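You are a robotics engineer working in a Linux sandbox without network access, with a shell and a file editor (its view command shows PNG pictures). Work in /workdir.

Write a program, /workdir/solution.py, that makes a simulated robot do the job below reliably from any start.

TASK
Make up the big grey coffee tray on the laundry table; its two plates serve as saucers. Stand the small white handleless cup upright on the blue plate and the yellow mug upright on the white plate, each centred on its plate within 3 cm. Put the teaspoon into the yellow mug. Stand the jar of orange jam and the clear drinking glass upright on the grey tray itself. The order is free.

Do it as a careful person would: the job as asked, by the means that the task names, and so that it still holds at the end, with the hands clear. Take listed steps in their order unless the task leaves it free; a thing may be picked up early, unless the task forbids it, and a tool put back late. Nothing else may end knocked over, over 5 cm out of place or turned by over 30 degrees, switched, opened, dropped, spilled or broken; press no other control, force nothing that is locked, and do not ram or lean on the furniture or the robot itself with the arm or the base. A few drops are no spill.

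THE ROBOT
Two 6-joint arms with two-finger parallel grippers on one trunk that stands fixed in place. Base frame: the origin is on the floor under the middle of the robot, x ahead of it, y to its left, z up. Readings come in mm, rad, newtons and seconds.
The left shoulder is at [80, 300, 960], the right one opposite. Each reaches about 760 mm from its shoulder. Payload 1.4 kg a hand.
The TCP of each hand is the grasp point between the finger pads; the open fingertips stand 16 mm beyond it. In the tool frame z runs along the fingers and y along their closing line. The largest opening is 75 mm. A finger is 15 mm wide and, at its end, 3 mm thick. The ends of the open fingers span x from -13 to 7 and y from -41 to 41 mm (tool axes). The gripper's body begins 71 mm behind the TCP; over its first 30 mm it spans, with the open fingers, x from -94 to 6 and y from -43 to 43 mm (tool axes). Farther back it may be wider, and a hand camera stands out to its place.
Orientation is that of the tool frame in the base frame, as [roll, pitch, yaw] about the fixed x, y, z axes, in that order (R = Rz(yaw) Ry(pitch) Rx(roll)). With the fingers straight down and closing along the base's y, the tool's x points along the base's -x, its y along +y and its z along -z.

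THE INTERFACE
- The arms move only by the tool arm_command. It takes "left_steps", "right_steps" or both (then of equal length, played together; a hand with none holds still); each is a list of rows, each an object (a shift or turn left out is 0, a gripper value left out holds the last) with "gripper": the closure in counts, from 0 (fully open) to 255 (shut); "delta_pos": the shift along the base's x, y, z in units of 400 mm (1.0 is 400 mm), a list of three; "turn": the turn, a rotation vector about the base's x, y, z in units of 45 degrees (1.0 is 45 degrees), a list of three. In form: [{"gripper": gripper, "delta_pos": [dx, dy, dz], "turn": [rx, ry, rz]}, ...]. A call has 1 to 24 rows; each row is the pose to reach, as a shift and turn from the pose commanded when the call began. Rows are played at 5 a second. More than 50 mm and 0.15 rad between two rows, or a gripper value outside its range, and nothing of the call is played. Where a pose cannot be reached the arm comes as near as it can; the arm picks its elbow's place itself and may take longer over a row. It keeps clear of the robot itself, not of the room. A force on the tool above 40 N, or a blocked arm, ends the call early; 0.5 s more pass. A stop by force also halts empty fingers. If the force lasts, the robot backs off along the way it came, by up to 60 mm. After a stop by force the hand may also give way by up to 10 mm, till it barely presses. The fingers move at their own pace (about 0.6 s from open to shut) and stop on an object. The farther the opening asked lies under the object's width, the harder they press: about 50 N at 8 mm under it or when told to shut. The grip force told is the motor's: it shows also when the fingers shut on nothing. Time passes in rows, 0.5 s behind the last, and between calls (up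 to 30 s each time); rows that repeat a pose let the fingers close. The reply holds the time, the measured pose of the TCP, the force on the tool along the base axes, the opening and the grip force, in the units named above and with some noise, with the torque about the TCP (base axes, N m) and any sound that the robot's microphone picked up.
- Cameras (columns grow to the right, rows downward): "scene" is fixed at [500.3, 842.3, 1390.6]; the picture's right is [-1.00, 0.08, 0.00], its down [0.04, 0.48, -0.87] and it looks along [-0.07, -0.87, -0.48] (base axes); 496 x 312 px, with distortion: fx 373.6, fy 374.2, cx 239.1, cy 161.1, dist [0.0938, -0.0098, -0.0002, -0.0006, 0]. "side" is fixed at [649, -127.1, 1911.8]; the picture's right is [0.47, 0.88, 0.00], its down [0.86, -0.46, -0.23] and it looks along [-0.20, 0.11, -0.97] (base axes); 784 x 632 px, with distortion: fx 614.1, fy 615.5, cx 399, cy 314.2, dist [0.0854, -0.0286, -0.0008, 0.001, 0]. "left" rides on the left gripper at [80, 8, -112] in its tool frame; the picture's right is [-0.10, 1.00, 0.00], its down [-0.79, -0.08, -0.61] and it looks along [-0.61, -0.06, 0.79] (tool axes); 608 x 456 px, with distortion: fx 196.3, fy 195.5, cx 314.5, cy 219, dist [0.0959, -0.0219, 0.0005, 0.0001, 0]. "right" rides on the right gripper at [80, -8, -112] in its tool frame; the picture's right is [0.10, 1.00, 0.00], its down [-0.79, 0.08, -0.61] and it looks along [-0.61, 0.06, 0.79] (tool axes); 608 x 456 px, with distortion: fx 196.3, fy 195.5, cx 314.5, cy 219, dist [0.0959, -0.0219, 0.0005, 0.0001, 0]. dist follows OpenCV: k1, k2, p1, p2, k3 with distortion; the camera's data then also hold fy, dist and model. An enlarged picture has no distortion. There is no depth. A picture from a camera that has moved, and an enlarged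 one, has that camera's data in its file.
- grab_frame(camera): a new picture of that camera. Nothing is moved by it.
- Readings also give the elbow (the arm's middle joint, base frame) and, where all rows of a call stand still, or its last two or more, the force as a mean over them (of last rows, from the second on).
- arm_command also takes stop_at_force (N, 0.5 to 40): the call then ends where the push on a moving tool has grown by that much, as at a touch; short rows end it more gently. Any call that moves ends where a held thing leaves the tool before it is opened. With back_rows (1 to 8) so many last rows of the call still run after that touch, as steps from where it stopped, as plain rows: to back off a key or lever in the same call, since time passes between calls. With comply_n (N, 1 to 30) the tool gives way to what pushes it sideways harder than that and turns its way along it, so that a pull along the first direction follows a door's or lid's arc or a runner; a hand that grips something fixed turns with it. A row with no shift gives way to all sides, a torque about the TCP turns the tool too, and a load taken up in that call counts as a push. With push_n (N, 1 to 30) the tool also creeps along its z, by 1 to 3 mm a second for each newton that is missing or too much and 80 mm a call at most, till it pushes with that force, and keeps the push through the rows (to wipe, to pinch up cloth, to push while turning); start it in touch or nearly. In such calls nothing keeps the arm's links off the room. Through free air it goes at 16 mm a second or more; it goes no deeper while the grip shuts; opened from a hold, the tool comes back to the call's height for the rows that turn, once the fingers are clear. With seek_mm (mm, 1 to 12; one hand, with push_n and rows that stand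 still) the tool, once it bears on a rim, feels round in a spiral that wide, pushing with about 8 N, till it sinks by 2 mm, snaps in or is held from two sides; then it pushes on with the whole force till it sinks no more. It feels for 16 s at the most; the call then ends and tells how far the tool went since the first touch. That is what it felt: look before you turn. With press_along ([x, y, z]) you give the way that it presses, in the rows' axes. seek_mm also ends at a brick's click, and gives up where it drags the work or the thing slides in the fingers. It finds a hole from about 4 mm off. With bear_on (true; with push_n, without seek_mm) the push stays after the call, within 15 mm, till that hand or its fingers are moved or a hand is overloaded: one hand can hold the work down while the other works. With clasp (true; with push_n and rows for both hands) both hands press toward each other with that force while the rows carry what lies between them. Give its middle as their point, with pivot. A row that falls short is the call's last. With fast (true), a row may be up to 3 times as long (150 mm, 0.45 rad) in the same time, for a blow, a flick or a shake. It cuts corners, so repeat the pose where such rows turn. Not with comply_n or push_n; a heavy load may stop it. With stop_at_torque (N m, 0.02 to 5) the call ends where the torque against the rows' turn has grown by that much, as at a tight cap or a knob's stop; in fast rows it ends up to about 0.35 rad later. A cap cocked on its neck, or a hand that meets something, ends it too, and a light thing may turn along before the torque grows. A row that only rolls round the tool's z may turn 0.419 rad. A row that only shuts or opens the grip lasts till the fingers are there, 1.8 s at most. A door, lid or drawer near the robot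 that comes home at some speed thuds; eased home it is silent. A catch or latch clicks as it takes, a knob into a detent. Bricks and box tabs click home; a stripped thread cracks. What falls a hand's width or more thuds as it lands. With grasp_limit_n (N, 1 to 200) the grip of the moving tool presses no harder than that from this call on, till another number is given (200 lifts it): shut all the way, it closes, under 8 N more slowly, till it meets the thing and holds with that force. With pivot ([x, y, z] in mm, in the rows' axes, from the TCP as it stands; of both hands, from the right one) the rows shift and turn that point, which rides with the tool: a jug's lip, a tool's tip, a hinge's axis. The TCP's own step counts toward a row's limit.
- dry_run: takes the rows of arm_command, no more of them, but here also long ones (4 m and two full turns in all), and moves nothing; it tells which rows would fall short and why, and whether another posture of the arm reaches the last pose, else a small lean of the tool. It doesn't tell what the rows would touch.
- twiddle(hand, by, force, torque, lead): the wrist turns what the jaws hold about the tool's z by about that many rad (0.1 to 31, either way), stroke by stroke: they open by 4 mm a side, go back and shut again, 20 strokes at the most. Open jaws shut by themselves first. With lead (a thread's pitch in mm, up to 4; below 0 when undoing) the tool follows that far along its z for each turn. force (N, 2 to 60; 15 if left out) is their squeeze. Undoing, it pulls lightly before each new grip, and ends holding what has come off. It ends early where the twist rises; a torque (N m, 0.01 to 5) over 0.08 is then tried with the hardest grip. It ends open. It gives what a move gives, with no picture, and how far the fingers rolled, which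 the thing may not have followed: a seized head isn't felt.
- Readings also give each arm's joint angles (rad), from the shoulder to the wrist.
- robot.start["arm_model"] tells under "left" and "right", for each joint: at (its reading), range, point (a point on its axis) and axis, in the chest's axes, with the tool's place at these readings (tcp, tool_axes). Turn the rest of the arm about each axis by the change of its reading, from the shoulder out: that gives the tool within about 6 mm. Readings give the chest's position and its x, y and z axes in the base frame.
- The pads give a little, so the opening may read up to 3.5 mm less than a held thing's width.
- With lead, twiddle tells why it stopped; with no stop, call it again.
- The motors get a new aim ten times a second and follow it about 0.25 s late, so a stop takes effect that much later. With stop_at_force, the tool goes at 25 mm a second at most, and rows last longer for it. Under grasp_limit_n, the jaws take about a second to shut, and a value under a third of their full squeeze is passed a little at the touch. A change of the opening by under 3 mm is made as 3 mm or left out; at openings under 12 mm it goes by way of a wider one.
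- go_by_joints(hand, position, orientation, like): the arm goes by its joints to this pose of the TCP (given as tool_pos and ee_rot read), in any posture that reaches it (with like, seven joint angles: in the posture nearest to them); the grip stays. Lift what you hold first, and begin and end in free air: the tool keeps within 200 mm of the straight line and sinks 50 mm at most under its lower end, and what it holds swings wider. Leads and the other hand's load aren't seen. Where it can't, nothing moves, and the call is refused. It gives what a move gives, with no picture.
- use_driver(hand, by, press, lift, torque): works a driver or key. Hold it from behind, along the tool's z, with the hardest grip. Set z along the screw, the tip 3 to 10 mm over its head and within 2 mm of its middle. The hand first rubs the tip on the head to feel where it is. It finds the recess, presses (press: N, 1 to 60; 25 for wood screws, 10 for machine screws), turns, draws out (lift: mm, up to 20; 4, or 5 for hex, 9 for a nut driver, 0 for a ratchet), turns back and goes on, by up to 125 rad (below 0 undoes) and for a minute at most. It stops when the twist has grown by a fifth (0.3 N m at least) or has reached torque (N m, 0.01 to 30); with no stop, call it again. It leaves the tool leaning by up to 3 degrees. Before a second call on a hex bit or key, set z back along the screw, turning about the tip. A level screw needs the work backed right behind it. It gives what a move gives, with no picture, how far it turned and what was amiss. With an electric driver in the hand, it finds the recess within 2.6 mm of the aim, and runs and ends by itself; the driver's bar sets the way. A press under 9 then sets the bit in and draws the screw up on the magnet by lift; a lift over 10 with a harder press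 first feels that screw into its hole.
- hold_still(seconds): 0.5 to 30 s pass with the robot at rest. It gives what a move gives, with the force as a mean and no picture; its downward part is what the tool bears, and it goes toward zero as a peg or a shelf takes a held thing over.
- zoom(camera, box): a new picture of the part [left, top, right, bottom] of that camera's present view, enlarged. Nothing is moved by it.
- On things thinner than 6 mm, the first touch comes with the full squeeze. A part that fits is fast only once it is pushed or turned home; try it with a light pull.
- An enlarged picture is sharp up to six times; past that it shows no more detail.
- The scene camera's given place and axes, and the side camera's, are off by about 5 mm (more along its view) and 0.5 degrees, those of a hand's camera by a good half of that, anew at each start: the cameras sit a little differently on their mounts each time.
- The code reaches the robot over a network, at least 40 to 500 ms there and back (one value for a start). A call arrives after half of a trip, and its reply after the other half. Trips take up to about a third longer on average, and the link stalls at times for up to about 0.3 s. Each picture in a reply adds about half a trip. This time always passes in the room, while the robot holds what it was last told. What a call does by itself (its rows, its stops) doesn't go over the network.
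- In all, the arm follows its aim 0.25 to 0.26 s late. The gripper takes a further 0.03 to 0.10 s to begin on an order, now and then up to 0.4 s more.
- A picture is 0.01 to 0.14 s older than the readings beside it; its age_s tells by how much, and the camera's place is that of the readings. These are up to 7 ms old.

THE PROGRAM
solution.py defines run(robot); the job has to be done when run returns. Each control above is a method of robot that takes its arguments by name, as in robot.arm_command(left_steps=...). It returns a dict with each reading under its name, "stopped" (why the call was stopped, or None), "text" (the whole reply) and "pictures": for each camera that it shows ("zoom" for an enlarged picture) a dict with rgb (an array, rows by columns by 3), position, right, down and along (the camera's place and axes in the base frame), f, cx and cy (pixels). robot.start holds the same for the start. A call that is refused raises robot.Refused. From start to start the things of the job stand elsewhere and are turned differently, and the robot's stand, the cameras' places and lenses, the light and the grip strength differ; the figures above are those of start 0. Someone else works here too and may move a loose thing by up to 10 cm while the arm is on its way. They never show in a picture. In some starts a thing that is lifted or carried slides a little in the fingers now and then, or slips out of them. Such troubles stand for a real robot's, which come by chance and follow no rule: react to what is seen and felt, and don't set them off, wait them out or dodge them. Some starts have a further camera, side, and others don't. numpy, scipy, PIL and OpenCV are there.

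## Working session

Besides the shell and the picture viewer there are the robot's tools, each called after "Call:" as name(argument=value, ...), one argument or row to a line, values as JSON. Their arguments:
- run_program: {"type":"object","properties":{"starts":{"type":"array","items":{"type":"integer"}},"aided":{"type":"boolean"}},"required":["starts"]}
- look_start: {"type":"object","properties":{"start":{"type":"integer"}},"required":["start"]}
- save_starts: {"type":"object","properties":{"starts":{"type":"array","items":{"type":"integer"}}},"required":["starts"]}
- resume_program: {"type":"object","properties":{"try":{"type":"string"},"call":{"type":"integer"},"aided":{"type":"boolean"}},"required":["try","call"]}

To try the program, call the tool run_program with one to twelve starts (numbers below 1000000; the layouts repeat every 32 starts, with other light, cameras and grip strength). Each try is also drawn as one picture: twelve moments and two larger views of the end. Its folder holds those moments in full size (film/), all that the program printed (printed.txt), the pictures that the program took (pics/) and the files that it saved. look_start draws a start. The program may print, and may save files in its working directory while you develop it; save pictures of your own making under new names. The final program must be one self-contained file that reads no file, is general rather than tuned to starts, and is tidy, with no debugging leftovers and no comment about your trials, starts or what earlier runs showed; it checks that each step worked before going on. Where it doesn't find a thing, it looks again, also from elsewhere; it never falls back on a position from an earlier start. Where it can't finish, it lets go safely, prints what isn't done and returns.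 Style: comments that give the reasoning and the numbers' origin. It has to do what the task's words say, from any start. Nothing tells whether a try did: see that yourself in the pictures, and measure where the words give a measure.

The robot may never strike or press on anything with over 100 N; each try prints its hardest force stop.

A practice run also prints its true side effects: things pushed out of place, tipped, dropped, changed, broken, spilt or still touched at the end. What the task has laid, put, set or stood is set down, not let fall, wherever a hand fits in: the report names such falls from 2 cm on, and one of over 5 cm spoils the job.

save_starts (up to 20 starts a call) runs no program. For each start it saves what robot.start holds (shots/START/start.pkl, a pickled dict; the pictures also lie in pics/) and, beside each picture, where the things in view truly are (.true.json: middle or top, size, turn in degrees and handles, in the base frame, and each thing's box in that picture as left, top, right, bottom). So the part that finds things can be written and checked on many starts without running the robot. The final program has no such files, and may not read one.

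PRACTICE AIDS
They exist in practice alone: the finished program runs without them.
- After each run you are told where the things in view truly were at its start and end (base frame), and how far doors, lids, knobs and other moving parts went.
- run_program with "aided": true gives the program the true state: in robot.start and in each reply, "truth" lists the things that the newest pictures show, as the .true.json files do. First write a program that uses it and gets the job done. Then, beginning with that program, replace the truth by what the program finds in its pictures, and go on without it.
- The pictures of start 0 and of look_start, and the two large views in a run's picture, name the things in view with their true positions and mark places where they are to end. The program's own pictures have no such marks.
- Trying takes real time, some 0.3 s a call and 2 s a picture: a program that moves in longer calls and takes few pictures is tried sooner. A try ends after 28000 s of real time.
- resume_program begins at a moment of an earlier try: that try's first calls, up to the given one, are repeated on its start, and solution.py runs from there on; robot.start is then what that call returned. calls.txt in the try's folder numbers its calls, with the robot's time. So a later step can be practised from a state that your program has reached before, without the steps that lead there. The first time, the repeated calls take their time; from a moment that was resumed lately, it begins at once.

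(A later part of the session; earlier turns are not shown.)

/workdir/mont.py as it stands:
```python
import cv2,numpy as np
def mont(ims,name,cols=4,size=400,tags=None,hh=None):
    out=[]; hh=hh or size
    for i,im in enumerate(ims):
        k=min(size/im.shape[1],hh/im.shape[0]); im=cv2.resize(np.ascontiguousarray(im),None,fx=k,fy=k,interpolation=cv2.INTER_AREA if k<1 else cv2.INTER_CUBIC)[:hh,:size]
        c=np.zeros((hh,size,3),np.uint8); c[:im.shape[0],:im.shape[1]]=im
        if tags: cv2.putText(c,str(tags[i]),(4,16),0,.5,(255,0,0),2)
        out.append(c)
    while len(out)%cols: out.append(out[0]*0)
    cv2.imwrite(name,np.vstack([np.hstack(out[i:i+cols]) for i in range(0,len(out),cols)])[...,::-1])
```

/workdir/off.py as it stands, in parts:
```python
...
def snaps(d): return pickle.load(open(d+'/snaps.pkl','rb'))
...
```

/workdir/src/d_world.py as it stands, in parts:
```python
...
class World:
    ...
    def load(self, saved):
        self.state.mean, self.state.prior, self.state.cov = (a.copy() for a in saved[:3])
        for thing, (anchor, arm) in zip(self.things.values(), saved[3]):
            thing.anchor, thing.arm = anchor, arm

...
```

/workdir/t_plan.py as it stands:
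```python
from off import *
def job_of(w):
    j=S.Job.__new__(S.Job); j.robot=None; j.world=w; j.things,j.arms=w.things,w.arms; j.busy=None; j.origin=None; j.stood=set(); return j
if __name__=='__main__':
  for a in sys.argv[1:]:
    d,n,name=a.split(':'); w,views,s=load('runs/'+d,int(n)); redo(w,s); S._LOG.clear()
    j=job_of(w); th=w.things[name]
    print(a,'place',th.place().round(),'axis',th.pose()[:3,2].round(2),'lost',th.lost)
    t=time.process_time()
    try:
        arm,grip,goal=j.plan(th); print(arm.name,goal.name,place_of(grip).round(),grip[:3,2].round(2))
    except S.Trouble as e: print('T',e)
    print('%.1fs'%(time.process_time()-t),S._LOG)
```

```bash
cd /workdir; cat src/g_job.py src/z_dev.py build.py
```

```text
# ------------------------------------------------------------------------------------------------ the job

# The spoon follows the mug at once: it has to leave the tray's front before the jar and the glass stand
# there, and without the cup the hand has more room to dip it.
GOALS = {'mug': 'white plate', 'spoon': 'mug', 'cup': 'blue plate', 'jar': 'tray', 'glass': 'tray'}
TRIES = 5
# Poses to overlook the table from: heading (degrees inward), reach, height and tilt. The first is where an
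# idle arm waits, out of the other's way; the others look more steeply, inward and outward.
LOOKOUTS = (6, 200, 1150, 42), (28, 300, 1130, 30), (-20, 300, 1130, 30)


class Job:
    def __init__(self, robot):
        self.robot, self.world = robot, World(robot)
        self.things, self.arms = self.world.things, self.world.arms
        self.busy = None       # the arm that is out over the table
        self.origin = None     # the tool's pose and the surface's height where the held thing was taken
        self.stood = set()     # the vessels that were set down; one that merely fell into place is set down anew

    def held(self):
        return next((thing for thing in self.things.values() if thing.arm), None)

    # ---- getting about and looking

    def travel(self, arm, goal, higher=0.0):
        """Takes an arm to a true pose, or by a raised shoulder that many mm over it, round all that is known."""
        if self.busy not in (None, arm):
            self.park(self.busy)
        self.busy = arm
        joints = arm.joints_for(goal) + SHOULDER_UP * higher / norm(place_of(goal) - arm_root(arm.side))
        arm.follow(route(self.world, arm, joints), 22 if self.held() else 40)

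    def park(self, arm, lookout=LOOKOUTS[0]):
        self.travel(arm, arm.lookout(*lookout))
        self.busy = None

    def wake(self, arm):
        """Lifts a hand off the table, where it may stand between things, and checks its camera by its fingers."""
        x, y, _ = place_of(arm.pose())
        heading = heading_of((x, y, 0) - arm_root(arm.side))
        # Straight up, until the fingers are over all things; up there the wrist reaches only tilted outward.
        arm.straight(shift(x, y, TABLE + 180) @ pointing(heading, 30 * DEG) @ spin(Z, heading), 35)
        self.park(arm)
        views = self.world.take(arm.name, transform(arm.pose(), box((-40, 14), (-45, 45), (-35, 20))))
        self.world.fit(views, [arm.fingers], final=True)

    def overview(self):
        """Checks the whole table with the hands clear, and from elsewhere too as long as something is missing."""
        self.world.survey()
        for lookout in LOOKOUTS[1:]:
            if any(thing.missing() for thing in self.things.values()) or not set(self.arms) <= set(self.world.aligned):
                for arm in self.arms.values():
                    self.park(arm, lookout)
                self.world.survey()
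                for arm in self.arms.values():
                    self.park(arm)

    def sight(self, arm, *things):
        self.world.look(arm, *things)
        for thing in things:
            if thing.lost:
                raise Trouble('the %s is not seen where it should be' % thing.name)

    # ---- places and grips

    def tray_spot(self, thing, near, ignore=()):
        """A free place on the tray's floor, near that point if there is a choice."""
        tray = self.things['tray']
        inside = vectors(*grid(*(np.arange(-half, half + 1, 5) for half in Tray.FLAT)), 0)
        places = transform(tray.pose(), inside)[:, :2]
        room = (Tray.FLAT - np.abs(inside[:, :2])).min(1) - thing.shape.radius
        taken = list(obstacles(self.world, [thing, *ignore]))
        if thing.name == 'jar' and not self.is_done('glass'):      # the nearest place is left to the glass
            taken.append((self.tray_spot(self.things['glass'], near, [thing]), SHAPES['glass'].radius, np.inf))
        for middle, radius, top in taken:
            gap = norm(places - middle[:2], axis=1) - radius - thing.shape.radius
            room = np.minimum(room, gap if top < TABLE + 40 else gap / 2)      # fingers must fit beside tall things
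        return np.r_[places[np.argmax(np.minimum(room, 20) - 0.03 * norm(places - near[:2], axis=1))], TRAY_FLOOR]

    def spot(self, thing, goal, arm):
        """Where the thing is to stand on a plate or the tray; on its way by the tray, where both arms reach."""
        if goal.name != 'tray':
            return np.r_[goal.place()[:2], PLATE_WELL]
        return self.tray_spot(thing, arm_root(arm.side if GOALS[thing.name] == 'tray' else 0))

    def plan(self, thing):
        """The arm, the grip and the goal for a thing: its own goal or, if no grip suits that, the tray."""
        arms = [arm for arm in self.arms.values() if arm.name in self.world.aligned]
        for goal in (self.things[GOALS[thing.name]], self.things['tray']):
            plans = {arm: plan_spoon(self.world, arm, goal) if thing.name == 'spoon'
                     else plan_vessel(self.world, arm, thing, self.spot(thing, goal, arm)) for arm in arms}
            arm = max(arms, key=lambda arm: plans[arm][1], default=None)
            if arm and plans[arm][1] > 0:
                return arm, plans[arm][0], goal
        raise Trouble('no grip on the %s is within reach' % thing.name)

    # ---- the steps

    def approach(self, thing):
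        """Brings an open hand over the thing, and follows it if it is moved meanwhile."""
        for _ in range(4):
            arm, grip, goal = self.plan(thing)
            planned_at = thing.pose()
            arm.grip(OPENING[thing.name])
            # The first look is from over the tallest thing, in case one of them stands in the way by now.
            for higher in (max(TABLE + 150 - raised(grip, HOVER, thing.way_in())[Z, 3], 10), 0):
                self.travel(arm, raised(thing.moved_since(planned_at) @ grip, HOVER, thing.way_in()), higher)
                self.sight(arm, thing)
                if norm(thing.place() - place_of(planned_at)) > 12:
                    break
            else:
                return arm, thing.moved_since(planned_at) @ grip, goal
        raise Trouble('the %s keeps moving' % thing.name)

    def take(self, thing):
        """Grips and lifts the thing, and gives the goal that this grip suits."""
        arm, grip, goal = self.approach(thing)
        planned_at = thing.pose()
        if thing.name == 'spoon':
            arm.touch_down(grip)
        else:
            arm.descend(grip, thing.way_in())
        self.sight(arm, thing)
        miss = place_of(inv(arm.pose()) @ thing.moved_since(planned_at) @ grip)
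        TRACE('miss', miss)
        if norm(miss) > 10:
            raise Trouble('the fingers did not get round the %s' % thing.name)
        self.origin = arm.pose(), thing.hull()[:, Z].min()
        self.stood.discard(thing.name)
        thing.put(inv(arm.pose()) @ thing.pose(), SLIDE, arm)
        arm.grip(0)
        TRACE('width', thing.name, arm.opening)
        self.feel_load(thing)
        arm.rise(25)
        self.watch_load(thing)
        return goal

    @staticmethod
    def holds(thing):
        """Empty fingers shut to nothing; a wall or the handle holds them 1.5 to 9 mm apart, the lid 60 mm."""
        low, high = (50, 66) if thing.name == 'jar' else (0.7, 16)
        return thing.arm is not None and low < thing.arm.opening < high

    def feel_load(self, thing):
        if not self.holds(thing):
            raise Trouble('the fingers do not hold the %s' % thing.name)

    def watch_load(self, thing, *others):
        """Measures how the held thing lies in the fingers now."""
        self.feel_load(thing)
        thing.put(thing.local(), SLIDE, thing.arm)
        self.sight(thing.arm, thing, *others)

    def stand(self, thing, goal):
        """Stands the held vessel upright on a plate or the tray."""
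        arm = thing.arm
        spot = self.spot(thing, goal, arm)
        for _ in range(4):
            put, quality = plan_put(self.world, arm, thing, spot)
            TRACE('put', spot, quality)
            if quality <= 0:
                raise Trouble('held like this, the %s does not get to its place' % thing.name)
            self.travel(arm, raised(put, PUT_HOVER))
            self.watch_load(thing, *[goal] * (goal.name != 'tray'))
            spot = self.spot(thing, goal, arm)
            if norm(thing.place()[:2] - spot[:2]) < 20 and thing.tilt() < 8 * DEG:
                break
        else:
            raise Trouble('the %s does not come over its place' % thing.name)
        arm.touch_down(levelled(shift(*spot - thing.place()) @ thing.pose(), spot[Z]) @ inv(thing.local()))
        self.watch_load(thing)
        TRACE('stands', thing.place() - spot)
        if thing.hull()[:, Z].min() - spot[Z] > 6 or thing.tilt() > 10 * DEG:
            raise Trouble('the %s does not come to stand' % thing.name)
        rest = levelled(thing.pose(), spot[Z])
        arm.grip(FULL_OPENING if thing.name == 'jar' else LETTING_GO)
        thing.rest(rest)
        self.stood.add(thing.name)
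        arm.rise(HOVER)
        self.sight(arm, thing)

    def dip(self, spoon, mug):
        """Stands the held spoon in the mug, bowl down, and lets it lean on the rim."""
        def aim():
            return mug.moved_since(mug_at) @ standing @ inv(spoon.local())

        def tip():
            return transform(spoon.pose(), Spoon.SPINE)[-1] - mug.place()

        arm = spoon.arm
        for _ in range(4):
            dip, quality = plan_dip(self.world, arm, spoon.local())
            TRACE('dip', quality, (dip @ spoon.local())[:3, X], dip[:3, Z])
            if quality <= 0:
                raise Trouble('held like this, the spoon does not get into the mug')
            mug_at, standing = mug.pose(), dip @ spoon.local()
            self.travel(arm, raised(dip, DIP_HOVER))
            self.watch_load(spoon, mug)
            if norm(place_of(aim() - arm.pose())[:2]) < 20 and norm(turn_between(arm.pose(), aim())) < 8 * DEG:
                break
        else:
            raise Trouble('the spoon does not come over the mug')
        arm.descend(raised(aim(), 70))
        self.watch_load(spoon, mug)
        TRACE('tip', tip())
        if norm(tip()[:2]) > 25:       # the mouth is 33 mm in radius
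            raise Trouble('the spoon misses the mug')
        if not arm.descend(raised(aim(), 2), within=4):
            raise Trouble('the spoon does not go down into the mug')
        self.feel_load(spoon)
        TRACE('tip', tip())
        rest = spoon.pose()
        arm.grip(LETTING_GO)
        spoon.put(rest, SLIDE)
        arm.straight(raised(arm.pose() @ shift(z=-45), 25))      # back off the handle
        self.travel(arm, arm.pose(), 70)
        self.sight(arm, mug, spoon)

    def lay(self, spoon):
        """Lays the held spoon where it is easy to take."""
        put, quality = plan_lay(self.world, spoon.arm, self.origin[0], spoon.local())
        if quality <= 0:
            raise Trouble('held like this, the spoon does not get onto the tray')
        self.origin = put, TRAY_FLOOR
        self.clear_hands()
        self.overview()

    def move(self, thing):
        """Brings a thing to its goal; if that fails with the thing still in the fingers, it is tried once more."""
        goal = self.take(thing)
        deliver = self.dip if goal.name == 'mug' else self.stand
        if (thing.name, goal.name) == ('spoon', 'tray'):
            self.lay(thing)
        elif not self.attempt(deliver, thing, goal):
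            self.feel_load(thing)
            thing.arm.rise(DIP_HOVER if thing.name == 'spoon' else PUT_HOVER)
            deliver(thing, goal)

    def put_back(self, thing):
        """Sets the held thing down where it came from, with the hand as it was then."""
        arm, (grip, surface) = thing.arm, self.origin
        arm.rise(PUT_HOVER)
        lowest = transform(grip @ thing.local(), thing.shape.surface())[:, Z].min()
        put = raised(grip, max(surface - lowest, 0))
        self.travel(arm, raised(put, PUT_HOVER))
        arm.touch_down(put)

    def put_down(self, thing):
        """Lowers the held thing where it is, onto whatever is there."""
        thing.arm.touch_down(raised(thing.arm.pose(), TABLE - thing.hull()[:, Z].min()))

    def clear_hands(self):
        """Lets go of what is still held, once it rests on something, and takes the hand out of the way."""
        thing = self.held()
        if thing:
            for lower in (self.put_back, self.put_back, self.put_down):
                if not self.holds(thing) or self.attempt(lower, thing):
                    break
            thing.arm.grip(OPENING[thing.name])
            thing.rest(levelled(thing.pose(), TABLE))
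            thing.lost = True
        if self.busy:
            self.busy.rise(np.clip(TABLE + 130 - self.busy.pose()[Z, 3], 0, HOVER))
            self.park(self.busy)

    # ---- the whole

    def attempt(self, step, *arguments, times=1):
        """Runs a step, again if need be, and tells whether it went through."""
        for _ in range(times):
            try:
                step(*arguments)
                return True
            except (Trouble, self.robot.Refused) as trouble:
                print('Trouble:', trouble)
                TRACE('TROUBLE', trouble)
        return False

    def is_done(self, name):
        thing, goal = self.things[name], self.things[GOALS[name]]
        if thing.missing() or goal.missing() or thing.arm:
            return False
        off_centre = norm(thing.place()[:2] - goal.place()[:2])
        if name == 'spoon':
            return thing.leans() and off_centre < goal.shape.radius
        if name not in self.stood or thing.tilt() > 5 * DEG:
            return False
        if goal.name == 'tray':
            return self.world.ground(thing.place()[None])[0] == TRAY_FLOOR
        return off_centre < 20      # 30 mm are allowed

    def next_thing(self, tries):
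        for name, goal in GOALS.items():
            found = not (self.things[name].missing() or self.things[goal].missing())
            if found and tries[name] < TRIES and not self.is_done(name):
                return self.things[name]
        return None

    def do(self):
        """Works on until a look at the whole table, with the hands clear, shows nothing left that could be tried."""
        tries = dict.fromkeys(GOALS, 0)
        for arm in self.arms.values():
            self.attempt(self.wake, arm, times=3)
        while True:
            self.attempt(self.clear_hands, times=3)
            self.attempt(self.overview, times=2)
            if self.held() or not self.next_thing(tries):
                break
            while thing := self.next_thing(tries):
                tries[thing.name] += 1
                if not self.attempt(self.move, thing):
                    break
        left = ['the %s (%s)' % item for item in GOALS.items() if not self.is_done(item[0])]
        print('Not done: ' + ', '.join(left) if left else 'The tray is made up.')


def run(robot):
    Job(robot).do()


# ======================= development only =======================
import pickle as _pk, traceback as _tb, time as _tm
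_LOG, _TRUTH, _N, _SNAPS, _PICS, _C = [], {}, [0], [], [], [0]
_NAMES = {'small cup': 'cup', 'mug': 'mug', 'apricot jam jar': 'jar', 'drinking glass': 'glass', 'teaspoon': 'spoon'}
_SAVE = True


def _draw(w, v):
    im = v.image.clip(0, 255).astype(np.uint8).copy()
    for t in w.known():
        P = t.shape.outline(place_of(inv(t.pose()) @ v.eye)[None])[0][0]
        Q = transform(inv(v.eye) @ t.pose(), P); u = v.project(Q)[Q[:, 2] > 30]; f = v.free(t)[v.lookup(u)]
        for a in u[f > 0]:
            cv2.circle(im, (int(a[0] * 16), int(a[1] * 16)), 20, (255, 0, 0) if t.lost else (0, 255, 0) if t.arm else (255, 0, 255), -1, cv2.LINE_AA, 4)
    return im


def _state_line(w, views, only=None):
    out = []
    for t in w.known():
        if only and t.name not in only: continue
        m = w.match(views, t); s = '%s %s%s' % (t.name.split()[0], '-' if m is None else '%.2f' % m, '!LOST' if t.lost else '')
        if t.name in _TRUTH and m is not None:
            c = transform(t.pose(), np.array([[0, 0, t.shape.height / 2]]))[0]
            if t.name == 'mug': c = c + 19.5 * t.pose()[:3, 0]
            s += str((c - _TRUTH[t.name]['centre']).round().astype(int).tolist()).replace(' ', '')
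        if t.arm:
            L = t.local()
            s += ' HELD tilt %.1f(%s)' % (np.arccos(min(1, t.pose()[2, 2])) / DEG, _TRUTH.get(t.name, {}).get('tilt'))
            s += ' x%s z%s' % (L[:3, 0].round(2).tolist(), L[:3, 2].round(2).tolist()) if t.name == 'spoon' else ''
            s += ' at %s' % L[:3, 3].round().tolist()
        if m is not None or t.lost: out.append(s)
    return '; '.join(out)


def TRACE(tag, *a):
    if tag == 'look':
        w, views, arm = a
        if _SAVE:
            for i, v in enumerate(views[:14 if arm is None else 6]):
                cv2.imwrite('ov%02d_%d.jpg' % (_N[0], i), _draw(w, v)[..., ::-1], [cv2.IMWRITE_JPEG_QUALITY, 80])
        _LOG.append('look#%d %s n=%d: %s' % (_N[0], arm and arm.name, len(views), _state_line(w, views))); _N[0] += 1
    else:
        _LOG.append(tag + ' ' + ' '.join(str(np.round(x, 2)) if isinstance(x, (float, np.floating, np.ndarray)) else str(x) for x in a))


def _snap(w, kind, args):
    st = w.state
    _SNAPS.append(dict(n=_N[0], kind=kind, args=args, pic=len(_PICS), state=(st.mean.copy(), st.prior.copy(), st.cov.astype(np.float64)),
                       things={n: (t.anchor, t.arm and t.arm.name, t.lost) for n, t in w.things.items()},
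                       arms={n: (a.joints, a.opening, a.read) for n, a in w.arms.items()}, aligned=list(w.aligned), truth=dict(_TRUTH)))


def _hook(name):
    old = getattr(World, name)

    def new(w, *a, **k):
        _snap(w, name, ([x.name for x in a], k))
        r = old(w, *a, **k)
        _SNAPS[-1]['truth'], _SNAPS[-1]['end'] = dict(_TRUTH), len(_PICS)
        return r
    setattr(World, name, new)


class _Rec:
    def __init__(s, r):
        s._r, s.start, s.Refused = r, r.start, r.Refused

    def __getattr__(s, n):
        def f(**k):
            r = getattr(s._r, n)(**k); _C[0] += 1
            for p in (r.get('pictures') or {}).values():
                _PICS.append((n, k, {a: b for a, b in p.items() if a != 'rgb'}))
            for t in r.get('truth') or []:
                if t['name'] in _NAMES and 'centre' in t: _TRUTH[_NAMES[t['name']]] = t
            if n == 'arm_command':
                h = 'left' if 'left_steps' in k else 'right'; st = k[h + '_steps']
                _LOG.append('  c%d t%.0f %s rows%d %s pos%s F%s w%.1f g%.0f %s %s' % (_C[0], r['clock'], h[0], len(st), 'G%d' % st[-1]['gripper'] if 'gripper' in st[-1] else np.round(np.array(st[-1]['delta_pos']) * 400, 1).tolist(), r[h + '_tool_pos'], r[h + '_contact_force'], r[h + '_grip_width'], r[h + '_grasp_force'], r['stopped'] or '', ' | '.join(l for l in r['text'].split('\n') if 'reach' in l or 'sound' in l or 'heard' in l)))
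            return r
        return f


import os as _os
_DROP = {}      # name -> how many carries of it are to be cut short
_RNG = np.random.default_rng()
_travel = Job.travel


def _travel_with_drop(job, arm, goal, higher=0.0):
    t = job.held()
    if t is None or not _DROP.get(t.name) or norm(place_of(goal - arm.pose())) < 60:
        return _travel(job, arm, goal, higher)
    _DROP[t.name] -= 1
    play = arm.play

    def cut(poses):
        k = int(_RNG.integers(2, len(poses)))
        origin = arm.read
        rows = [{'delta_pos': ((place_of(p) - place_of(origin)) / 400).tolist(), 'turn': (turn_between(origin, p) / (45 * DEG)).tolist()} for p in poses[:k + 2]]
        if len(rows) > 24:
            play(poses[:k - 20]); origin = poses[k - 21]
            rows = [{'delta_pos': ((place_of(p) - place_of(origin)) / 400).tolist(), 'turn': (turn_between(origin, p) / (45 * DEG)).tolist()} for p in poses[k - 20:k + 2]]
        rows[-3]['gripper'] = int(255 * (1 - min(arm.opening + 9, 75) / 75))
        arm.command(rows)
        _LOG.append('DROP %s row %d/%d at %s low %.0f' % (t.name, k, len(poses), (t.place() - job.things['tray'].place()).round(), t.hull()[:, Z].min() - TABLE))
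        arm.grip(0)
        raise Trouble('induced drop')
    arm.play = cut
    try:
        _travel(job, arm, goal, higher)
    finally:
        del arm.play


Job.travel = _travel_with_drop
_run = run


def run(robot):
    t0 = _tm.process_time()
    _hook('look'); _hook('survey')
    try:
        _run(_Rec(robot))
    except Exception:
        _LOG.append(_tb.format_exc()); print(_tb.format_exc()[-400:])
    _LOG.append('cpu %.0f s, calls %d' % (_tm.process_time() - t0, _C[0]))
    open('trace.txt', 'w').write('\n'.join(_LOG) + '\n')
    start = dict(robot.start); start['pictures'] = {n: {a: b for a, b in p.items() if a != 'rgb'} for n, p in start['pictures'].items()}
    _pk.dump((start, _SNAPS, _PICS), open('snaps.pkl', 'wb'))
import glob,sys
src=''.join(open(f).read() for f in sorted(glob.glob('/workdir/src/[a-y]_*.py')))
open('/workdir/core.py','w').write(src)
if 'dev' in sys.argv: open('/workdir/solution.py','w').write(src+open('/workdir/src/z_dev.py').read()+''.join(a+'\n' for a in sys.argv[2:]))
if 'final' in sys.argv: open('/workdir/solution.py','w').write(src)
```

```bash
cd /workdir; grep -l "left the tool" runs/*/trace.txt | while read f; do echo "== $f"; grep -n -B4 "left the tool" $f | grep -v TROUBLE | cut -c1-210 | grep -E "width|left the tool|look#" | head -4; done 2>/dev/null | head -70; cat t_cov.py; cat off.py
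```

```text
== runs/014_start4/trace.txt
140-look#26 left n=1: blue 1.04; white 1.41; tray 1.06; jar 1.32[3,1,1] HELD tilt 1.2(1) at [50.0, 0.0, 94.0]; cup 0.82[2,1,0]; glass 0.09[2,0,0]
142:  c151 t224 l rows20 [50.5, -285.3, 18.4] pos[445.4, 232.6, 1062.6] F[0.4, -0.3, 0.5] w0.0 g40 stopped in row 5 (left hand): the held thing left the tool; the commanded pose is now the measured one 
== runs/016_start16/trace.txt
31-look#4 left n=5: blue 1.01; white 1.06; tray 0.71; mug 1.18[0,1,1] HELD tilt 1.0(2) at [50.0, 32.0, 53.0]; jar 0.69[-1,0,2]; glass 1.03[-1,-1,0]; spoon 0.96[0,0,0]
33:  c39 t56 l rows24 [54.4, -394.7, 31.7] pos[576.7, 264.3, 1008.7] F[0.2, -0.3, -0.5] w0.0 g39 stopped in row 7 (left hand): the held thing left the tool; the commanded pose is now the measured one 
157-look#30 left n=1: blue 1.02; white 0.98; tray 1.01; jar 1.12[-2,-1,3] HELD tilt 1.6(2) at [48.0, -1.0, 89.0]; glass 0.48[-3,0,0]
159:  c168 t200 l rows16 [52.3, -270.1, 24.8] pos[425.0, 62.2, 1039.1] F[-0.1, 1.1, -0.1] w0.0 g40 stopped in row 9 (left hand): the held thing left the tool; the commanded pose is now the measured one 
== runs/017_start37/trace.txt
32-look#4 left n=1: mug 1.11[-2,2,0] HELD tilt 2.0(2) at [56.0, 31.0, 53.0]; jar 0.94[1,0,2]; glass 0.82[1,0,0]
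34:  c39 t102 l rows24 [117.4, -339.0, 25.3] pos[620.1, 141.7, 1098.8] F[0.3, -0.2, -0.5] w0.0 g46 stopped in row 16 (left hand): the held thing left the tool; the commanded pose is now the measured one 
== runs/018_start22/trace.txt
138-look#25 left n=1: white 1.03; mug 0.89[7,2,0]; jar 1.26[5,4,0] HELD tilt 0.7(1) at [39.0, -0.0, 99.0]; spoon 0.74[4,4,0]
140:  c152 t178 l rows18 [34.4, -331.7, 20.6] pos[465.9, 339.1, 1027.2] F[-0.9, -1.3, -1.5] w0.0 g38 stopped in row 6 (left hand): the held thing left the tool; the commanded pose is now the measured one 
== runs/018_start4/trace.txt
71-look#11 right n=5: blue 0.92; mug 0.96[1,1,0]; glass 1.34[4,2,0]; spoon 1.15[4,2,0] HELD tilt 2.1(1) x[0.98, 0.02, 0.17] z[0.17, -0.04, -0.98] at [29.0, 1.0, 23.0]
73:  c81 t113 r rows24 [123.9, 90.3, 74.2] pos[521.3, -36.8, 949.0] F[0.2, -0.7, 0.4] w0.0 g45 stopped in row 15 (right hand): the held thing left the tool; the commanded pose is now the measured one 
== runs/019_start64/trace.txt
181-look#30 right n=1: blue 0.97; cup 1.14[-6,-2,1] HELD tilt 1.6(1) at [42.0, 33.0, 59.0]
183:  c259 t398 r rows13 [53.2, 197.6, 17.7] pos[611.5, -341.4, 1015.8] F[1.6, -0.8, 1.4] w0.0 g39 stopped in row 5 (right hand): the held thing left the tool; the commanded pose is now the measured one 
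267-look#47 left n=1: blue 1.11; tray 1.01; jar 1.14[-6,-2,2] HELD tilt 0.7(1) at [41.0, 0.0, 96.0]; glass 0.71[-5,-2,-1]
270:  c354 t527 l rows6 [0.1, 0.3, 35.6] pos[507.6, 86.6, 1040.4] F[1.6, 0.0, 1.2] w0.0 g38 stopped in row 5 (left hand): the held thing left the tool; the commanded pose is now the measured one 
== runs/019_start67/trace.txt
32-look#4 left n=1: mug 1.20[-1,-1,1] HELD tilt 0.9(1) at [44.0, 33.0, 59.0]; jar 1.11[-1,-3,2]; cup 1.04[1,-2,0]; glass 1.01[-1,-2,0]
34:  c39 t64 l rows11 [134.2, -140.9, 25.0] pos[545.1, 326.6, 985.1] F[0.6, -0.7, 0.4] w0.0 g38 stopped in row 4 (left hand): the held thing left the tool; the commanded pose is now the measured one 
from t_plan import *
rng=np.random.default_rng(0)
for a in sys.argv[1:]:
    d,n=a.split(':'); w,views,s=load('runs/'+d,int(n)); j=job_of(w); sp=w.things['spoon']; tr=w.things['tray'].place()
    sp.arm=None; sp.lost=False
    res=[]
    for k in range(40):
        while True:
            x,y,h=tr[0]+rng.uniform(-150,40),tr[1]+rng.uniform(-150,150),rng.uniform(0,2*np.pi)
            P=w.fallen(sp,S.Spoon.falls[k%2],np.array([x]),np.array([y]),np.array([h]))[0]
            if norm(S.transform(P,sp.shape.surface())[:,:2]-w.things['mug'].place()[:2],axis=1).min()>40: break
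        sp.rest(P); S._LOG.clear(); t=time.process_time()
        try: arm,g,goal=j.plan(sp); r=goal.name; l=[l for l in S._LOG if arm.name in l][-1]
        except S.Trouble: r='none'; l=''
        res.append(r)
        if r!='mug' or '-v' in sys.argv[0]: print('  (%.0f,%.0f) h%.0f f%d'%(x-tr[0],y-tr[1],h/DEG,k%2),r,l,'%.1fs'%(time.process_time()-t))
    print(a,tr.round(),{r:res.count(r) for r in set(res)})
"""offline: rebuild a World at a recorded look"""
import pickle,glob,cv2,numpy as np,types,sys,time
from mont import mont
S=types.ModuleType('S'); exec(''.join(open(f).read() for f in sorted(glob.glob('/workdir/src/[a-z]_*.py'))),S.__dict__); S._SAVE=False
globals().update({k:v for k,v in S.__dict__.items() if not k.startswith('__')})
class Fake:
    def __init__(s,start,pics): s.start,s.pics,s.used=start,pics,set()
    def grab_frame(s,camera):
        c=[p for n,k,p in s.pics if n=='grab_frame' and k['camera']==camera]
        return {'pictures':{camera:c[0]}}
    def zoom(s,camera,box):
        c=[(np.abs(np.subtract(k['box'],box)).sum(),i) for i,(n,k,p) in enumerate(s.pics) if n=='zoom' and k['camera']==camera]
        if not c: raise KeyError(camera)
        return {'pictures':{'zoom':s.pics[min(c)[1]][2]}}
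def snaps(d): return pickle.load(open(d+'/snaps.pkl','rb'))
def load(d,n):
    start,sn,pics=snaps(d); s=[x for x in sn if x['n']==n][0]
    fs=[f for f in sorted(glob.glob(d+'/pics/*.png')) if not f.split('/')[-1].startswith('000')]
    assert len(fs)==len(pics),(len(fs),len(pics))
    rd=lambda f:np.ascontiguousarray(cv2.imread(f)[...,::-1])
    for c,p in start['pictures'].items(): p['rgb']=rd(f'{d}/pics/000_{c}.png')
    mine=[(a,k,dict(p,rgb=rd(f))) for (a,k,p),f in list(zip(pics,fs))[s['pic']:s.get('end',len(pics))]]
    w=S.World(Fake(start,mine)); w.state.mean,w.state.prior,w.state.cov=[a.copy() for a in s['state']]
    for k,(a,arm,lost) in s['things'].items(): t=w.things[k]; t.anchor,t.arm,t.lost=a,arm and w.arms[arm],lost
    for k,v in s['arms'].items(): w.arms[k].joints,w.arms[k].opening,w.arms[k].read=v
    w.aligned=list(s['aligned']); S._TRUTH.clear(); S._TRUTH.update(s['truth'])
    views=[S.View(p,w.cameras[k['camera']]) for a,k,p in mine]
    for v,(a,k,p) in zip(views,mine): v.name=k['camera']+('' if a=='grab_frame' else 'Z')
    w.refresh(views)
    return w,views,s
def redo(w,s):
    a,k=s['args']
    return w.look(w.arms[a[0]],*[w.things[x] for x in a[1:]],**k) if s['kind']=='look' else w.survey()
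def show(w,views,cols=3,W=560,tags=None): mont([S._draw(w,v) for v in views],'v/a.png',cols,W,tags,W*3//4)
```

```bash
cd /workdir; for r in 014_start4 016_start16 017_start37 018_start22 019_start64 019_start67; do echo "== $r"; python3 - <<EOF
import re
L=open('runs/$r/trace.txt').read().split('\n')
for i,l in enumerate(L):
    if 'left the tool' in l and l.startswith('  c'):
        print(l[:110])
        for m in L[i+1:i+40]:
            if m.startswith('look#') and ' None ' in m: print('   ',m[:330]); break
import pickle
try:
    st,sn,p=pickle.load(open('runs/$r/snaps.pkl','rb'))
    print([(s['n'],{k:v.get('tilt') for k,v in s['truth'].items() if k!='spoon' and v.get('tilt',0)>5}) for s in sn if s['kind']=='survey'])
except Exception as e: print(e)
EOF
done; cat t_route.py t_plan.py
```

```text
== 014_start4
  c151 t224 l rows20 [50.5, -285.3, 18.4] pos[445.4, 232.6, 1062.6] F[0.4, -0.3, 0.5] w0.0 g40 stopped in row 
    look#27 None n=14: blue 1.02; white 1.22; tray 0.92; mug 0.89[-2,1,0]; jar 1.19[2,1,2]; cup 0.99[3,0,0]; glass 1.14[2,1,0]; spoon 1.17[2,0,0]
[(0, {}), (27, {}), (42, {})]
== 016_start16
  c39 t56 l rows24 [54.4, -394.7, 31.7] pos[576.7, 264.3, 1008.7] F[0.2, -0.3, -0.5] w0.0 g39 stopped in row 7
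    look#5 None n=14: blue 0.97; white 1.11; tray 0.99; mug 0.97[-2,0,0]; jar 1.02[-2,0,2]; cup 0.84[-2,1,0]; glass 1.13[-3,0,0]; spoon 1.04[-2,1,0]
  c168 t200 l rows16 [52.3, -270.1, 24.8] pos[425.0, 62.2, 1039.1] F[-0.1, 1.1, -0.1] w0.0 g40 stopped in row 
    look#31 None n=14: blue 1.02; white 1.02; tray 1.02; mug 0.88[-3,1,0]; jar -0.18!LOST[-21,27,13]; cup 0.98[-2,-1,0]; glass 1.14[-2,-1,0]; spoon 1.18[-3,0,-1]
[(0, {}), (5, {}), (31, {'jar': 90}), (32, {'jar': 90}), (33, {'jar': 90}), (41, {'jar': 90}), (42, {'jar': 90}), (43, {'jar': 90})]
== 017_start37
  c39 t102 l rows24 [117.4, -339.0, 25.3] pos[620.1, 141.7, 1098.8] F[0.3, -0.2, -0.5] w0.0 g46 stopped in row
    look#5 None n=14: blue 0.96; white 1.13; tray 0.92; mug -0.20!LOST[-58,24,2]; jar 0.90[1,0,2]; cup 0.86[3,0,0]; glass 1.13[1,0,0]; spoon 0.96[2,1,0]
[(0, {}), (5, {'mug': 101}), (6, {'mug': 101}), (7, {'mug': 101}), (29, {'mug': 101}), (30, {'mug': 101}), (31, {'mug': 101})]
== 018_start22
  c152 t178 l rows18 [34.4, -331.7, 20.6] pos[465.9, 339.1, 1027.2] F[-0.9, -1.3, -1.5] w0.0 g38 stopped in ro
    look#26 None n=14: blue 1.05; white 1.17; tray 1.00; mug 0.90[7,2,0]; jar 1.20[3,2,2]; cup 1.03[5,3,0]; glass 1.00[3,3,-1]; spoon 0.94[4,5,-1]
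[(0, {}), (26, {}), (41, {})]
== 019_start64
  c259 t398 r rows13 [53.2, 197.6, 17.7] pos[611.5, -341.4, 1015.8] F[1.6, -0.8, 1.4] w0.0 g39 stopped in row 
    look#31 None n=14: blue 1.00; white 1.14; tray 0.88; mug 1.07[-7,-2,0]; jar 1.03[-4,-2,2]; cup 0.91[-5,-2,1]; glass 1.10[-4,-2,-1]; spoon 0.93[-4,-6,-3]
  c354 t527 l rows6 [0.1, 0.3, 35.6] pos[507.6, 86.6, 1040.4] F[1.6, 0.0, 1.2] w0.0 g38 stopped in row 5 (left
    look#48 None n=14: blue 1.04; white 1.15; tray 0.94; mug 1.07[-8,-2,0]; jar 1.03[-5,-2,2]; cup 0.96[-6,-2,0]; glass 1.08[-5,-3,0]; spoon 0.99[-8,-3,-1]
[(0, {}), (5, {}), (17, {}), (19, {}), (22, {}), (24, {}), (26, {}), (31, {}), (43, {}), (48, {}), (53, {}), (58, {}), (63, {}), (68, {}), (76, {})]
== 019_start67
  c39 t64 l rows11 [134.2, -140.9, 25.0] pos[545.1, 326.6, 985.1] F[0.6, -0.7, 0.4] w0.0 g38 stopped in row 4 
    look#5 None n=14: blue 1.05; white 1.22; tray 0.96; mug 1.11[-1,-2,0]; jar 1.06[-2,-2,2]; cup 0.82[0,-1,0]; glass 1.06[-2,-2,0]; spoon 1.09[-1,-1,0]
[(0, {}), (5, {}), (17, {}), (21, {}), (25, {}), (27, {}), (29, {}), (34, {}), (46, {}), (58, {'glass': 87}), (66, {})]
from t_plan import *
import glob
for d in sys.argv[1:]:
    start,sn,pics=snaps('runs/'+d)
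    seen=set()
    for s0 in sn:
        held=[k for k,(a,arm,l) in s0['things'].items() if arm]
        if not held or held[0] in seen: continue
        seen.add(held[0])
        w,views,s=load('runs/'+d,s0['n']); j=job_of(w); th=w.things[held[0]]; arm=th.arm
        j.stood={n for n in S.GOALS if n in seen and n!=th.name}
        goal=w.things[S.GOALS[th.name]]
        t=time.process_time()
        if th.name=='spoon': put,q=S.plan_dip(w,arm,th.local()); g=S.raised(put,S.DIP_HOVER)
        else: put,q=S.plan_put(w,arm,th,j.spot(th,goal,arm)); g=S.raised(put,S.PUT_HOVER)
        path=S.route(w,arm,arm.joints_for(g))
        P=arm.pose(path)@th.local(); low=S.transform(P,th.shape.surface())[...,2].min(1)-860
        print(d,th.name,arm.name,'q%.2f'%q,'%.1fs'%(time.process_time()-t),'n',len(path),'maxlow %.0f'%low.max(),'maxtilt %.0f'%(np.arccos(P[:,2,2].clip(-1,1)).max()/DEG),'room %.2f'%S.joint_room(path).min())
        k=np.linspace(0,len(path)-1,7).astype(int)
        print('    ',' '.join('(%.0f,%.0f,%.0f)'%(*S.place_of(P[i])[:2],low[i]) for i in k))
from off import *
def job_of(w):
    j=S.Job.__new__(S.Job); j.robot=None; j.world=w; j.things,j.arms=w.things,w.arms; j.busy=None; j.origin=None; j.stood=set(); return j
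if __name__=='__main__':
  for a in sys.argv[1:]:
    d,n,name=a.split(':'); w,views,s=load('runs/'+d,int(n)); redo(w,s); S._LOG.clear()
    j=job_of(w); th=w.things[name]
    print(a,'place',th.place().round(),'axis',th.pose()[:3,2].round(2),'lost',th.lost)
    t=time.process_time()
    try:
        arm,grip,goal=j.plan(th); print(arm.name,goal.name,place_of(grip).round(),grip[:3,2].round(2))
    except S.Trouble as e: print('T',e)
    print('%.1fs'%(time.process_time()-t),S._LOG)
```

```bash
cd /workdir; python3 t_route.py 018_start16 018_start37 018_start22 018_start35 018_start4 018_start40 2>&1 | cut -c1-170
```

```text
018_start16 mug left q1.00 0.4s n 33 maxlow 95 maxtilt 6 room 0.27
     (507,398,28) (545,345,38) (575,285,45) (599,205,93) (604,135,60) (597,65,48) (580,-5,43)
018_start16 spoon right q0.99 0.8s n 46 maxlow 121 maxtilt 88 room 0.25
     (401,-112,27) (425,-89,38) (454,-67,47) (483,-50,48) (521,-33,54) (554,-19,102) (591,-2,110)
018_start16 cup right q1.00 0.1s n 27 maxlow 50 maxtilt 1 room 0.28
     (429,-438,23) (464,-413,32) (497,-383,43) (531,-340,48) (553,-302,50) (569,-260,50) (580,-218,44)
018_start16 jar left q1.00 0.3s n 34 maxlow 51 maxtilt 1 room 0.34
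     (354,194,23) (393,156,43) (414,106,43) (410,71,49) (418,16,50) (417,-31,47) (409,-76,39)
018_start16 glass left q1.00 0.1s n 10 maxlow 47 maxtilt 2 room 0.55
     (500,185,38) (492,165,40) (473,127,44) (462,109,46) (438,75,47) (424,59,45) (410,44,39)
018_start37 mug left q1.00 0.6s n 39 maxlow 111 maxtilt 6 room 0.11
     (486,390,21) (584,383,28) (634,325,74) (677,245,87) (661,179,73) (633,119,49) (632,46,43)
018_start37 spoon right q0.93 0.5s n 45 maxlow 122 maxtilt 79 room 0.25
     (425,-131,35) (465,-106,26) (508,-79,29) (556,-45,32) (595,-14,50) (623,16,112) (648,48,110)
018_start37 cup right q1.00 0.1s n 25 maxlow 52 maxtilt 1 room 0.21
     (531,-415,24) (559,-379,25) (585,-339,42) (606,-296,47) (621,-250,50) (630,-202,48) (633,-165,44)
018_start37 jar left q1.00 0.3s n 24 maxlow 46 maxtilt 1 room 0.34
     (461,231,36) (472,199,43) (481,154,43) (485,107,44) (482,58,43) (472,10,39) (460,-26,39)
018_start37 glass left q1.00 0.1s n 15 maxlow 46 maxtilt 2 room 0.41
     (566,221,40) (553,198,43) (538,177,45) (514,146,43) (497,128,45) (480,111,42) (461,95,39)
018_start22 mug left q0.88 0.4s n 22 maxlow 114 maxtilt 10 room 0.18
     (595,424,105) (539,407,86) (502,342,85) (512,304,71) (541,251,114) (601,203,70) (635,149,44)
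018_start22 spoon right q0.88 0.2s n 52 maxlow 124 maxtilt 103 room 0.18
     (453,43,28) (468,67,38) (491,89,33) (520,105,24) (561,124,46) (597,138,108) (634,154,109)
018_start22 cup right q1.00 0.2s n 21 maxlow 63 maxtilt 3 room 0.25
     (609,-331,23) (603,-292,24) (616,-253,34) (627,-197,61) (628,-155,59) (625,-112,52) (636,-63,44)
018_start22 jar left q1.00 0.2s n 23 maxlow 45 maxtilt 1 room 0.43
     (425,413,24) (447,373,25) (472,314,41) (484,249,42) (486,198,40) (478,130,38) (465,78,39)
018_start22 glass left q1.00 0.3s n 26 maxlow 51 maxtilt 1 room 0.43
     (627,321,43) (606,295,47) (582,271,49) (555,249,49) (527,229,50) (496,212,44) (465,198,39)
018_start35 mug left q1.00 0.8s n 33 maxlow 49 maxtilt 2 room 0.38
     (493,364,24) (578,334,31) (606,284,44) (609,219,44) (582,169,47) (585,108,49) (578,45,43)
018_start35 spoon right q0.99 0.6s n 47 maxlow 122 maxtilt 88 room 0.23
     (399,-61,24) (421,-37,36) (449,-15,44) (481,4,43) (514,19,48) (552,35,102) (588,50,110)
018_start35 cup right q1.00 0.1s n 30 maxlow 51 maxtilt 1 room 0.25
     (429,-394,23) (462,-371,32) (498,-336,41) (529,-296,46) (554,-253,48) (571,-206,51) (579,-167,43)
018_start35 jar left q1.00 0.4s n 26 maxlow 110 maxtilt 13 room 0.44
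     (404,257,57) (422,215,107) (433,170,86) (435,125,43) (434,75,46) (425,25,41) (409,-25,39)
018_start35 glass left q1.00 0.2s n 12 maxlow 46 maxtilt 2 room 0.61
     (501,244,28) (496,227,38) (481,193,43) (464,162,43) (444,133,44) (422,107,44) (409,95,39)
018_start4 mug left q1.00 0.6s n 29 maxlow 70 maxtilt 4 room 0.21
     (613,348,22) (626,313,41) (639,264,54) (646,210,64) (648,163,69) (644,100,66) (635,47,44)
018_start4 spoon right q0.99 0.4s n 47 maxlow 122 maxtilt 88 room 0.18
     (454,-58,29) (478,-32,43) (507,-9,53) (539,9,53) (572,23,56) (611,37,103) (648,51,109)
018_start4 cup right q1.00 0.1s n 17 maxlow 72 maxtilt 4 room 0.26
     (588,-445,24) (602,-410,22) (624,-356,64) (635,-300,70) (639,-261,68) (637,-203,51) (633,-164,44)
018_start4 jar left q1.00 0.4s n 32 maxlow 109 maxtilt 10 room 0.33
     (415,275,22) (449,229,102) (450,184,85) (480,125,46) (484,66,47) (479,7,45) (464,-52,39)
018_start4 glass left q1.00 0.1s n 11 maxlow 46 maxtilt 1 room 0.38
     (539,235,37) (533,218,39) (520,186,43) (504,154,46) (495,139,43) (476,111,46) (465,98,39)
018_start40 mug left q1.00 0.5s n 25 maxlow 76 maxtilt 3 room 0.23
     (614,379,25) (653,328,35) (669,270,74) (655,213,72) (654,152,71) (644,90,52) (632,43,43)
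018_start40 spoon right q0.99 0.4s n 47 maxlow 122 maxtilt 88 room 0.22
     (452,-64,20) (476,-38,36) (504,-15,46) (536,5,48) (569,20,52) (607,35,107) (644,49,109)
018_start40 cup right q1.00 0.2s n 31 maxlow 51 maxtilt 1 room 0.21
     (486,-383,20) (523,-359,31) (557,-328,43) (585,-292,49) (608,-251,51) (624,-207,51) (632,-170,44)
018_start40 jar left q1.00 0.3s n 32 maxlow 49 maxtilt 1 room 0.26
     (411,290,23) (440,247,35) (463,198,44) (477,144,48) (482,88,49) (477,30,46) (462,-28,39)
018_start40 glass left q1.00 0.1s n 13 maxlow 46 maxtilt 2 room 0.40
     (553,259,26) (544,225,43) (530,192,45) (513,161,43) (495,132,45) (474,105,42) (462,92,39)
```

```bash
cd /workdir; python3 - <<'EOF'
import json,glob,numpy as np
for s in range(24):
    fs=glob.glob(f'shots/{s}/pics/*side*.true.json') or glob.glob(f'shots/{s}/pics/*scene*.true.json')
    if not fs: continue
    d=json.load(open(fs[0]))
    d=d if isinstance(d,list) else d.get('things',d)
    T={t['name']:t for t in d}
    if s==0: print(list(T))
    tr=[t for n,t in T.items() if 'tray' in n and 'coffee' in n or n=='tray']
    c=np.array((tr[0].get('centre') or tr[0].get('top'))[:2]) if tr else np.zeros(2)
    print(s,c.round(),' '.join('%s%s'%(n.split()[-1],(np.array(T[n]['centre'][:2])-c).round().astype(int).tolist()) for n in ('mug','apricot jam jar','drinking glass','small cup','teaspoon') if n in T))
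EOF
```

```text
['small cup', 'plate', 'mug', 'teaspoon', 'apricot jam jar', 'drip tray', 'drinking glass', 'lid', 'rolled sports sock pair', 'coin', 'denim patch']
0 [0. 0.] mug[532, 370] jar[471, 233] glass[584, 249] cup[591, -356] teaspoon[450, -60]
1 [0. 0.] mug[584, 392] jar[410, 280] glass[616, 225] cup[598, -457] teaspoon[450, -60]
2 [0. 0.] mug[488, 376] jar[347, 199] glass[471, 238] cup[469, -483] teaspoon[350, -110]
3 [0. 0.] mug[495, 385] jar[401, 257] glass[508, 245] cup[431, -396] teaspoon[400, -60]
4 [0. 0.] mug[603, 364] jar[415, 272] glass[594, 242] cup[589, -445] teaspoon[450, -60]
5 [0. 0.] mug[492, 410] jar[464, 232] glass[570, 220] cup[531, -415] teaspoon[450, -60]
6 [0. 0.] mug[554, 446] jar[372, 253] glass[500, 222] cup[424, -417] teaspoon[400, -110]
7 [0. 0.] mug[519, 413] jar[413, 253] glass[559, 233] cup[566, -401] teaspoon[450, -60]
8 [0. 0.] mug[609, 401] jar[413, 294] glass[557, 261] cup[491, -379] teaspoon[450, -60]
9 [0. 0.] mug[564, 336] jar[382, 250] glass[490, 196] cup[450, -413] teaspoon[400, -110]
10 [0. 0.] mug[487, 435] jar[409, 193] glass[566, 176] cup[443, -436] teaspoon[400, -110]
11 [0. 0.] mug[538, 443] jar[435, 375] glass[570, 320] cup[551, -342] teaspoon[450, 40]
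12 [0. 0.] mug[509, 456] jar[443, 333] glass[581, 236] cup[569, -479] teaspoon[450, -60]
13 [0. 0.] mug[535, 435] jar[396, 266] glass[520, 170] cup[448, -442] teaspoon[400, -110]
14 [0. 0.] mug[594, 472] jar[459, 278] glass[570, 220] cup[582, -432] teaspoon[450, -60]
15 [0. 0.] mug[513, 458] jar[413, 277] glass[561, 254] cup[600, -368] teaspoon[445, -45]
16 [0. 0.] mug[503, 416] jar[362, 193] glass[505, 185] cup[432, -438] teaspoon[400, -110]
17 [0. 0.] mug[567, 352] jar[446, 341] glass[570, 220] cup[564, -394] teaspoon[450, -60]
18 [0. 0.] mug[466, 435] jar[372, 286] glass[497, 179] cup[539, -422] teaspoon[400, -110]
19 [0. 0.] mug[479, 429] jar[464, 257] glass[573, 237] cup[531, -416] teaspoon[450, -60]
20 [0. 0.] mug[418, 342] jar[373, 188] glass[540, 189] cup[543, -483] teaspoon[400, -110]
21 [0. 0.] mug[577, 447] jar[473, 366] glass[490, 259] cup[518, -375] teaspoon[450, -60]
22 [0. 0.] mug[589, 441] jar[426, 412] glass[602, 324] cup[604, -333] teaspoon[450, 40]
23 [0. 0.] mug[543, 411] jar[416, 271] glass[539, 238] cup[622, -457] teaspoon[450, -60]
```

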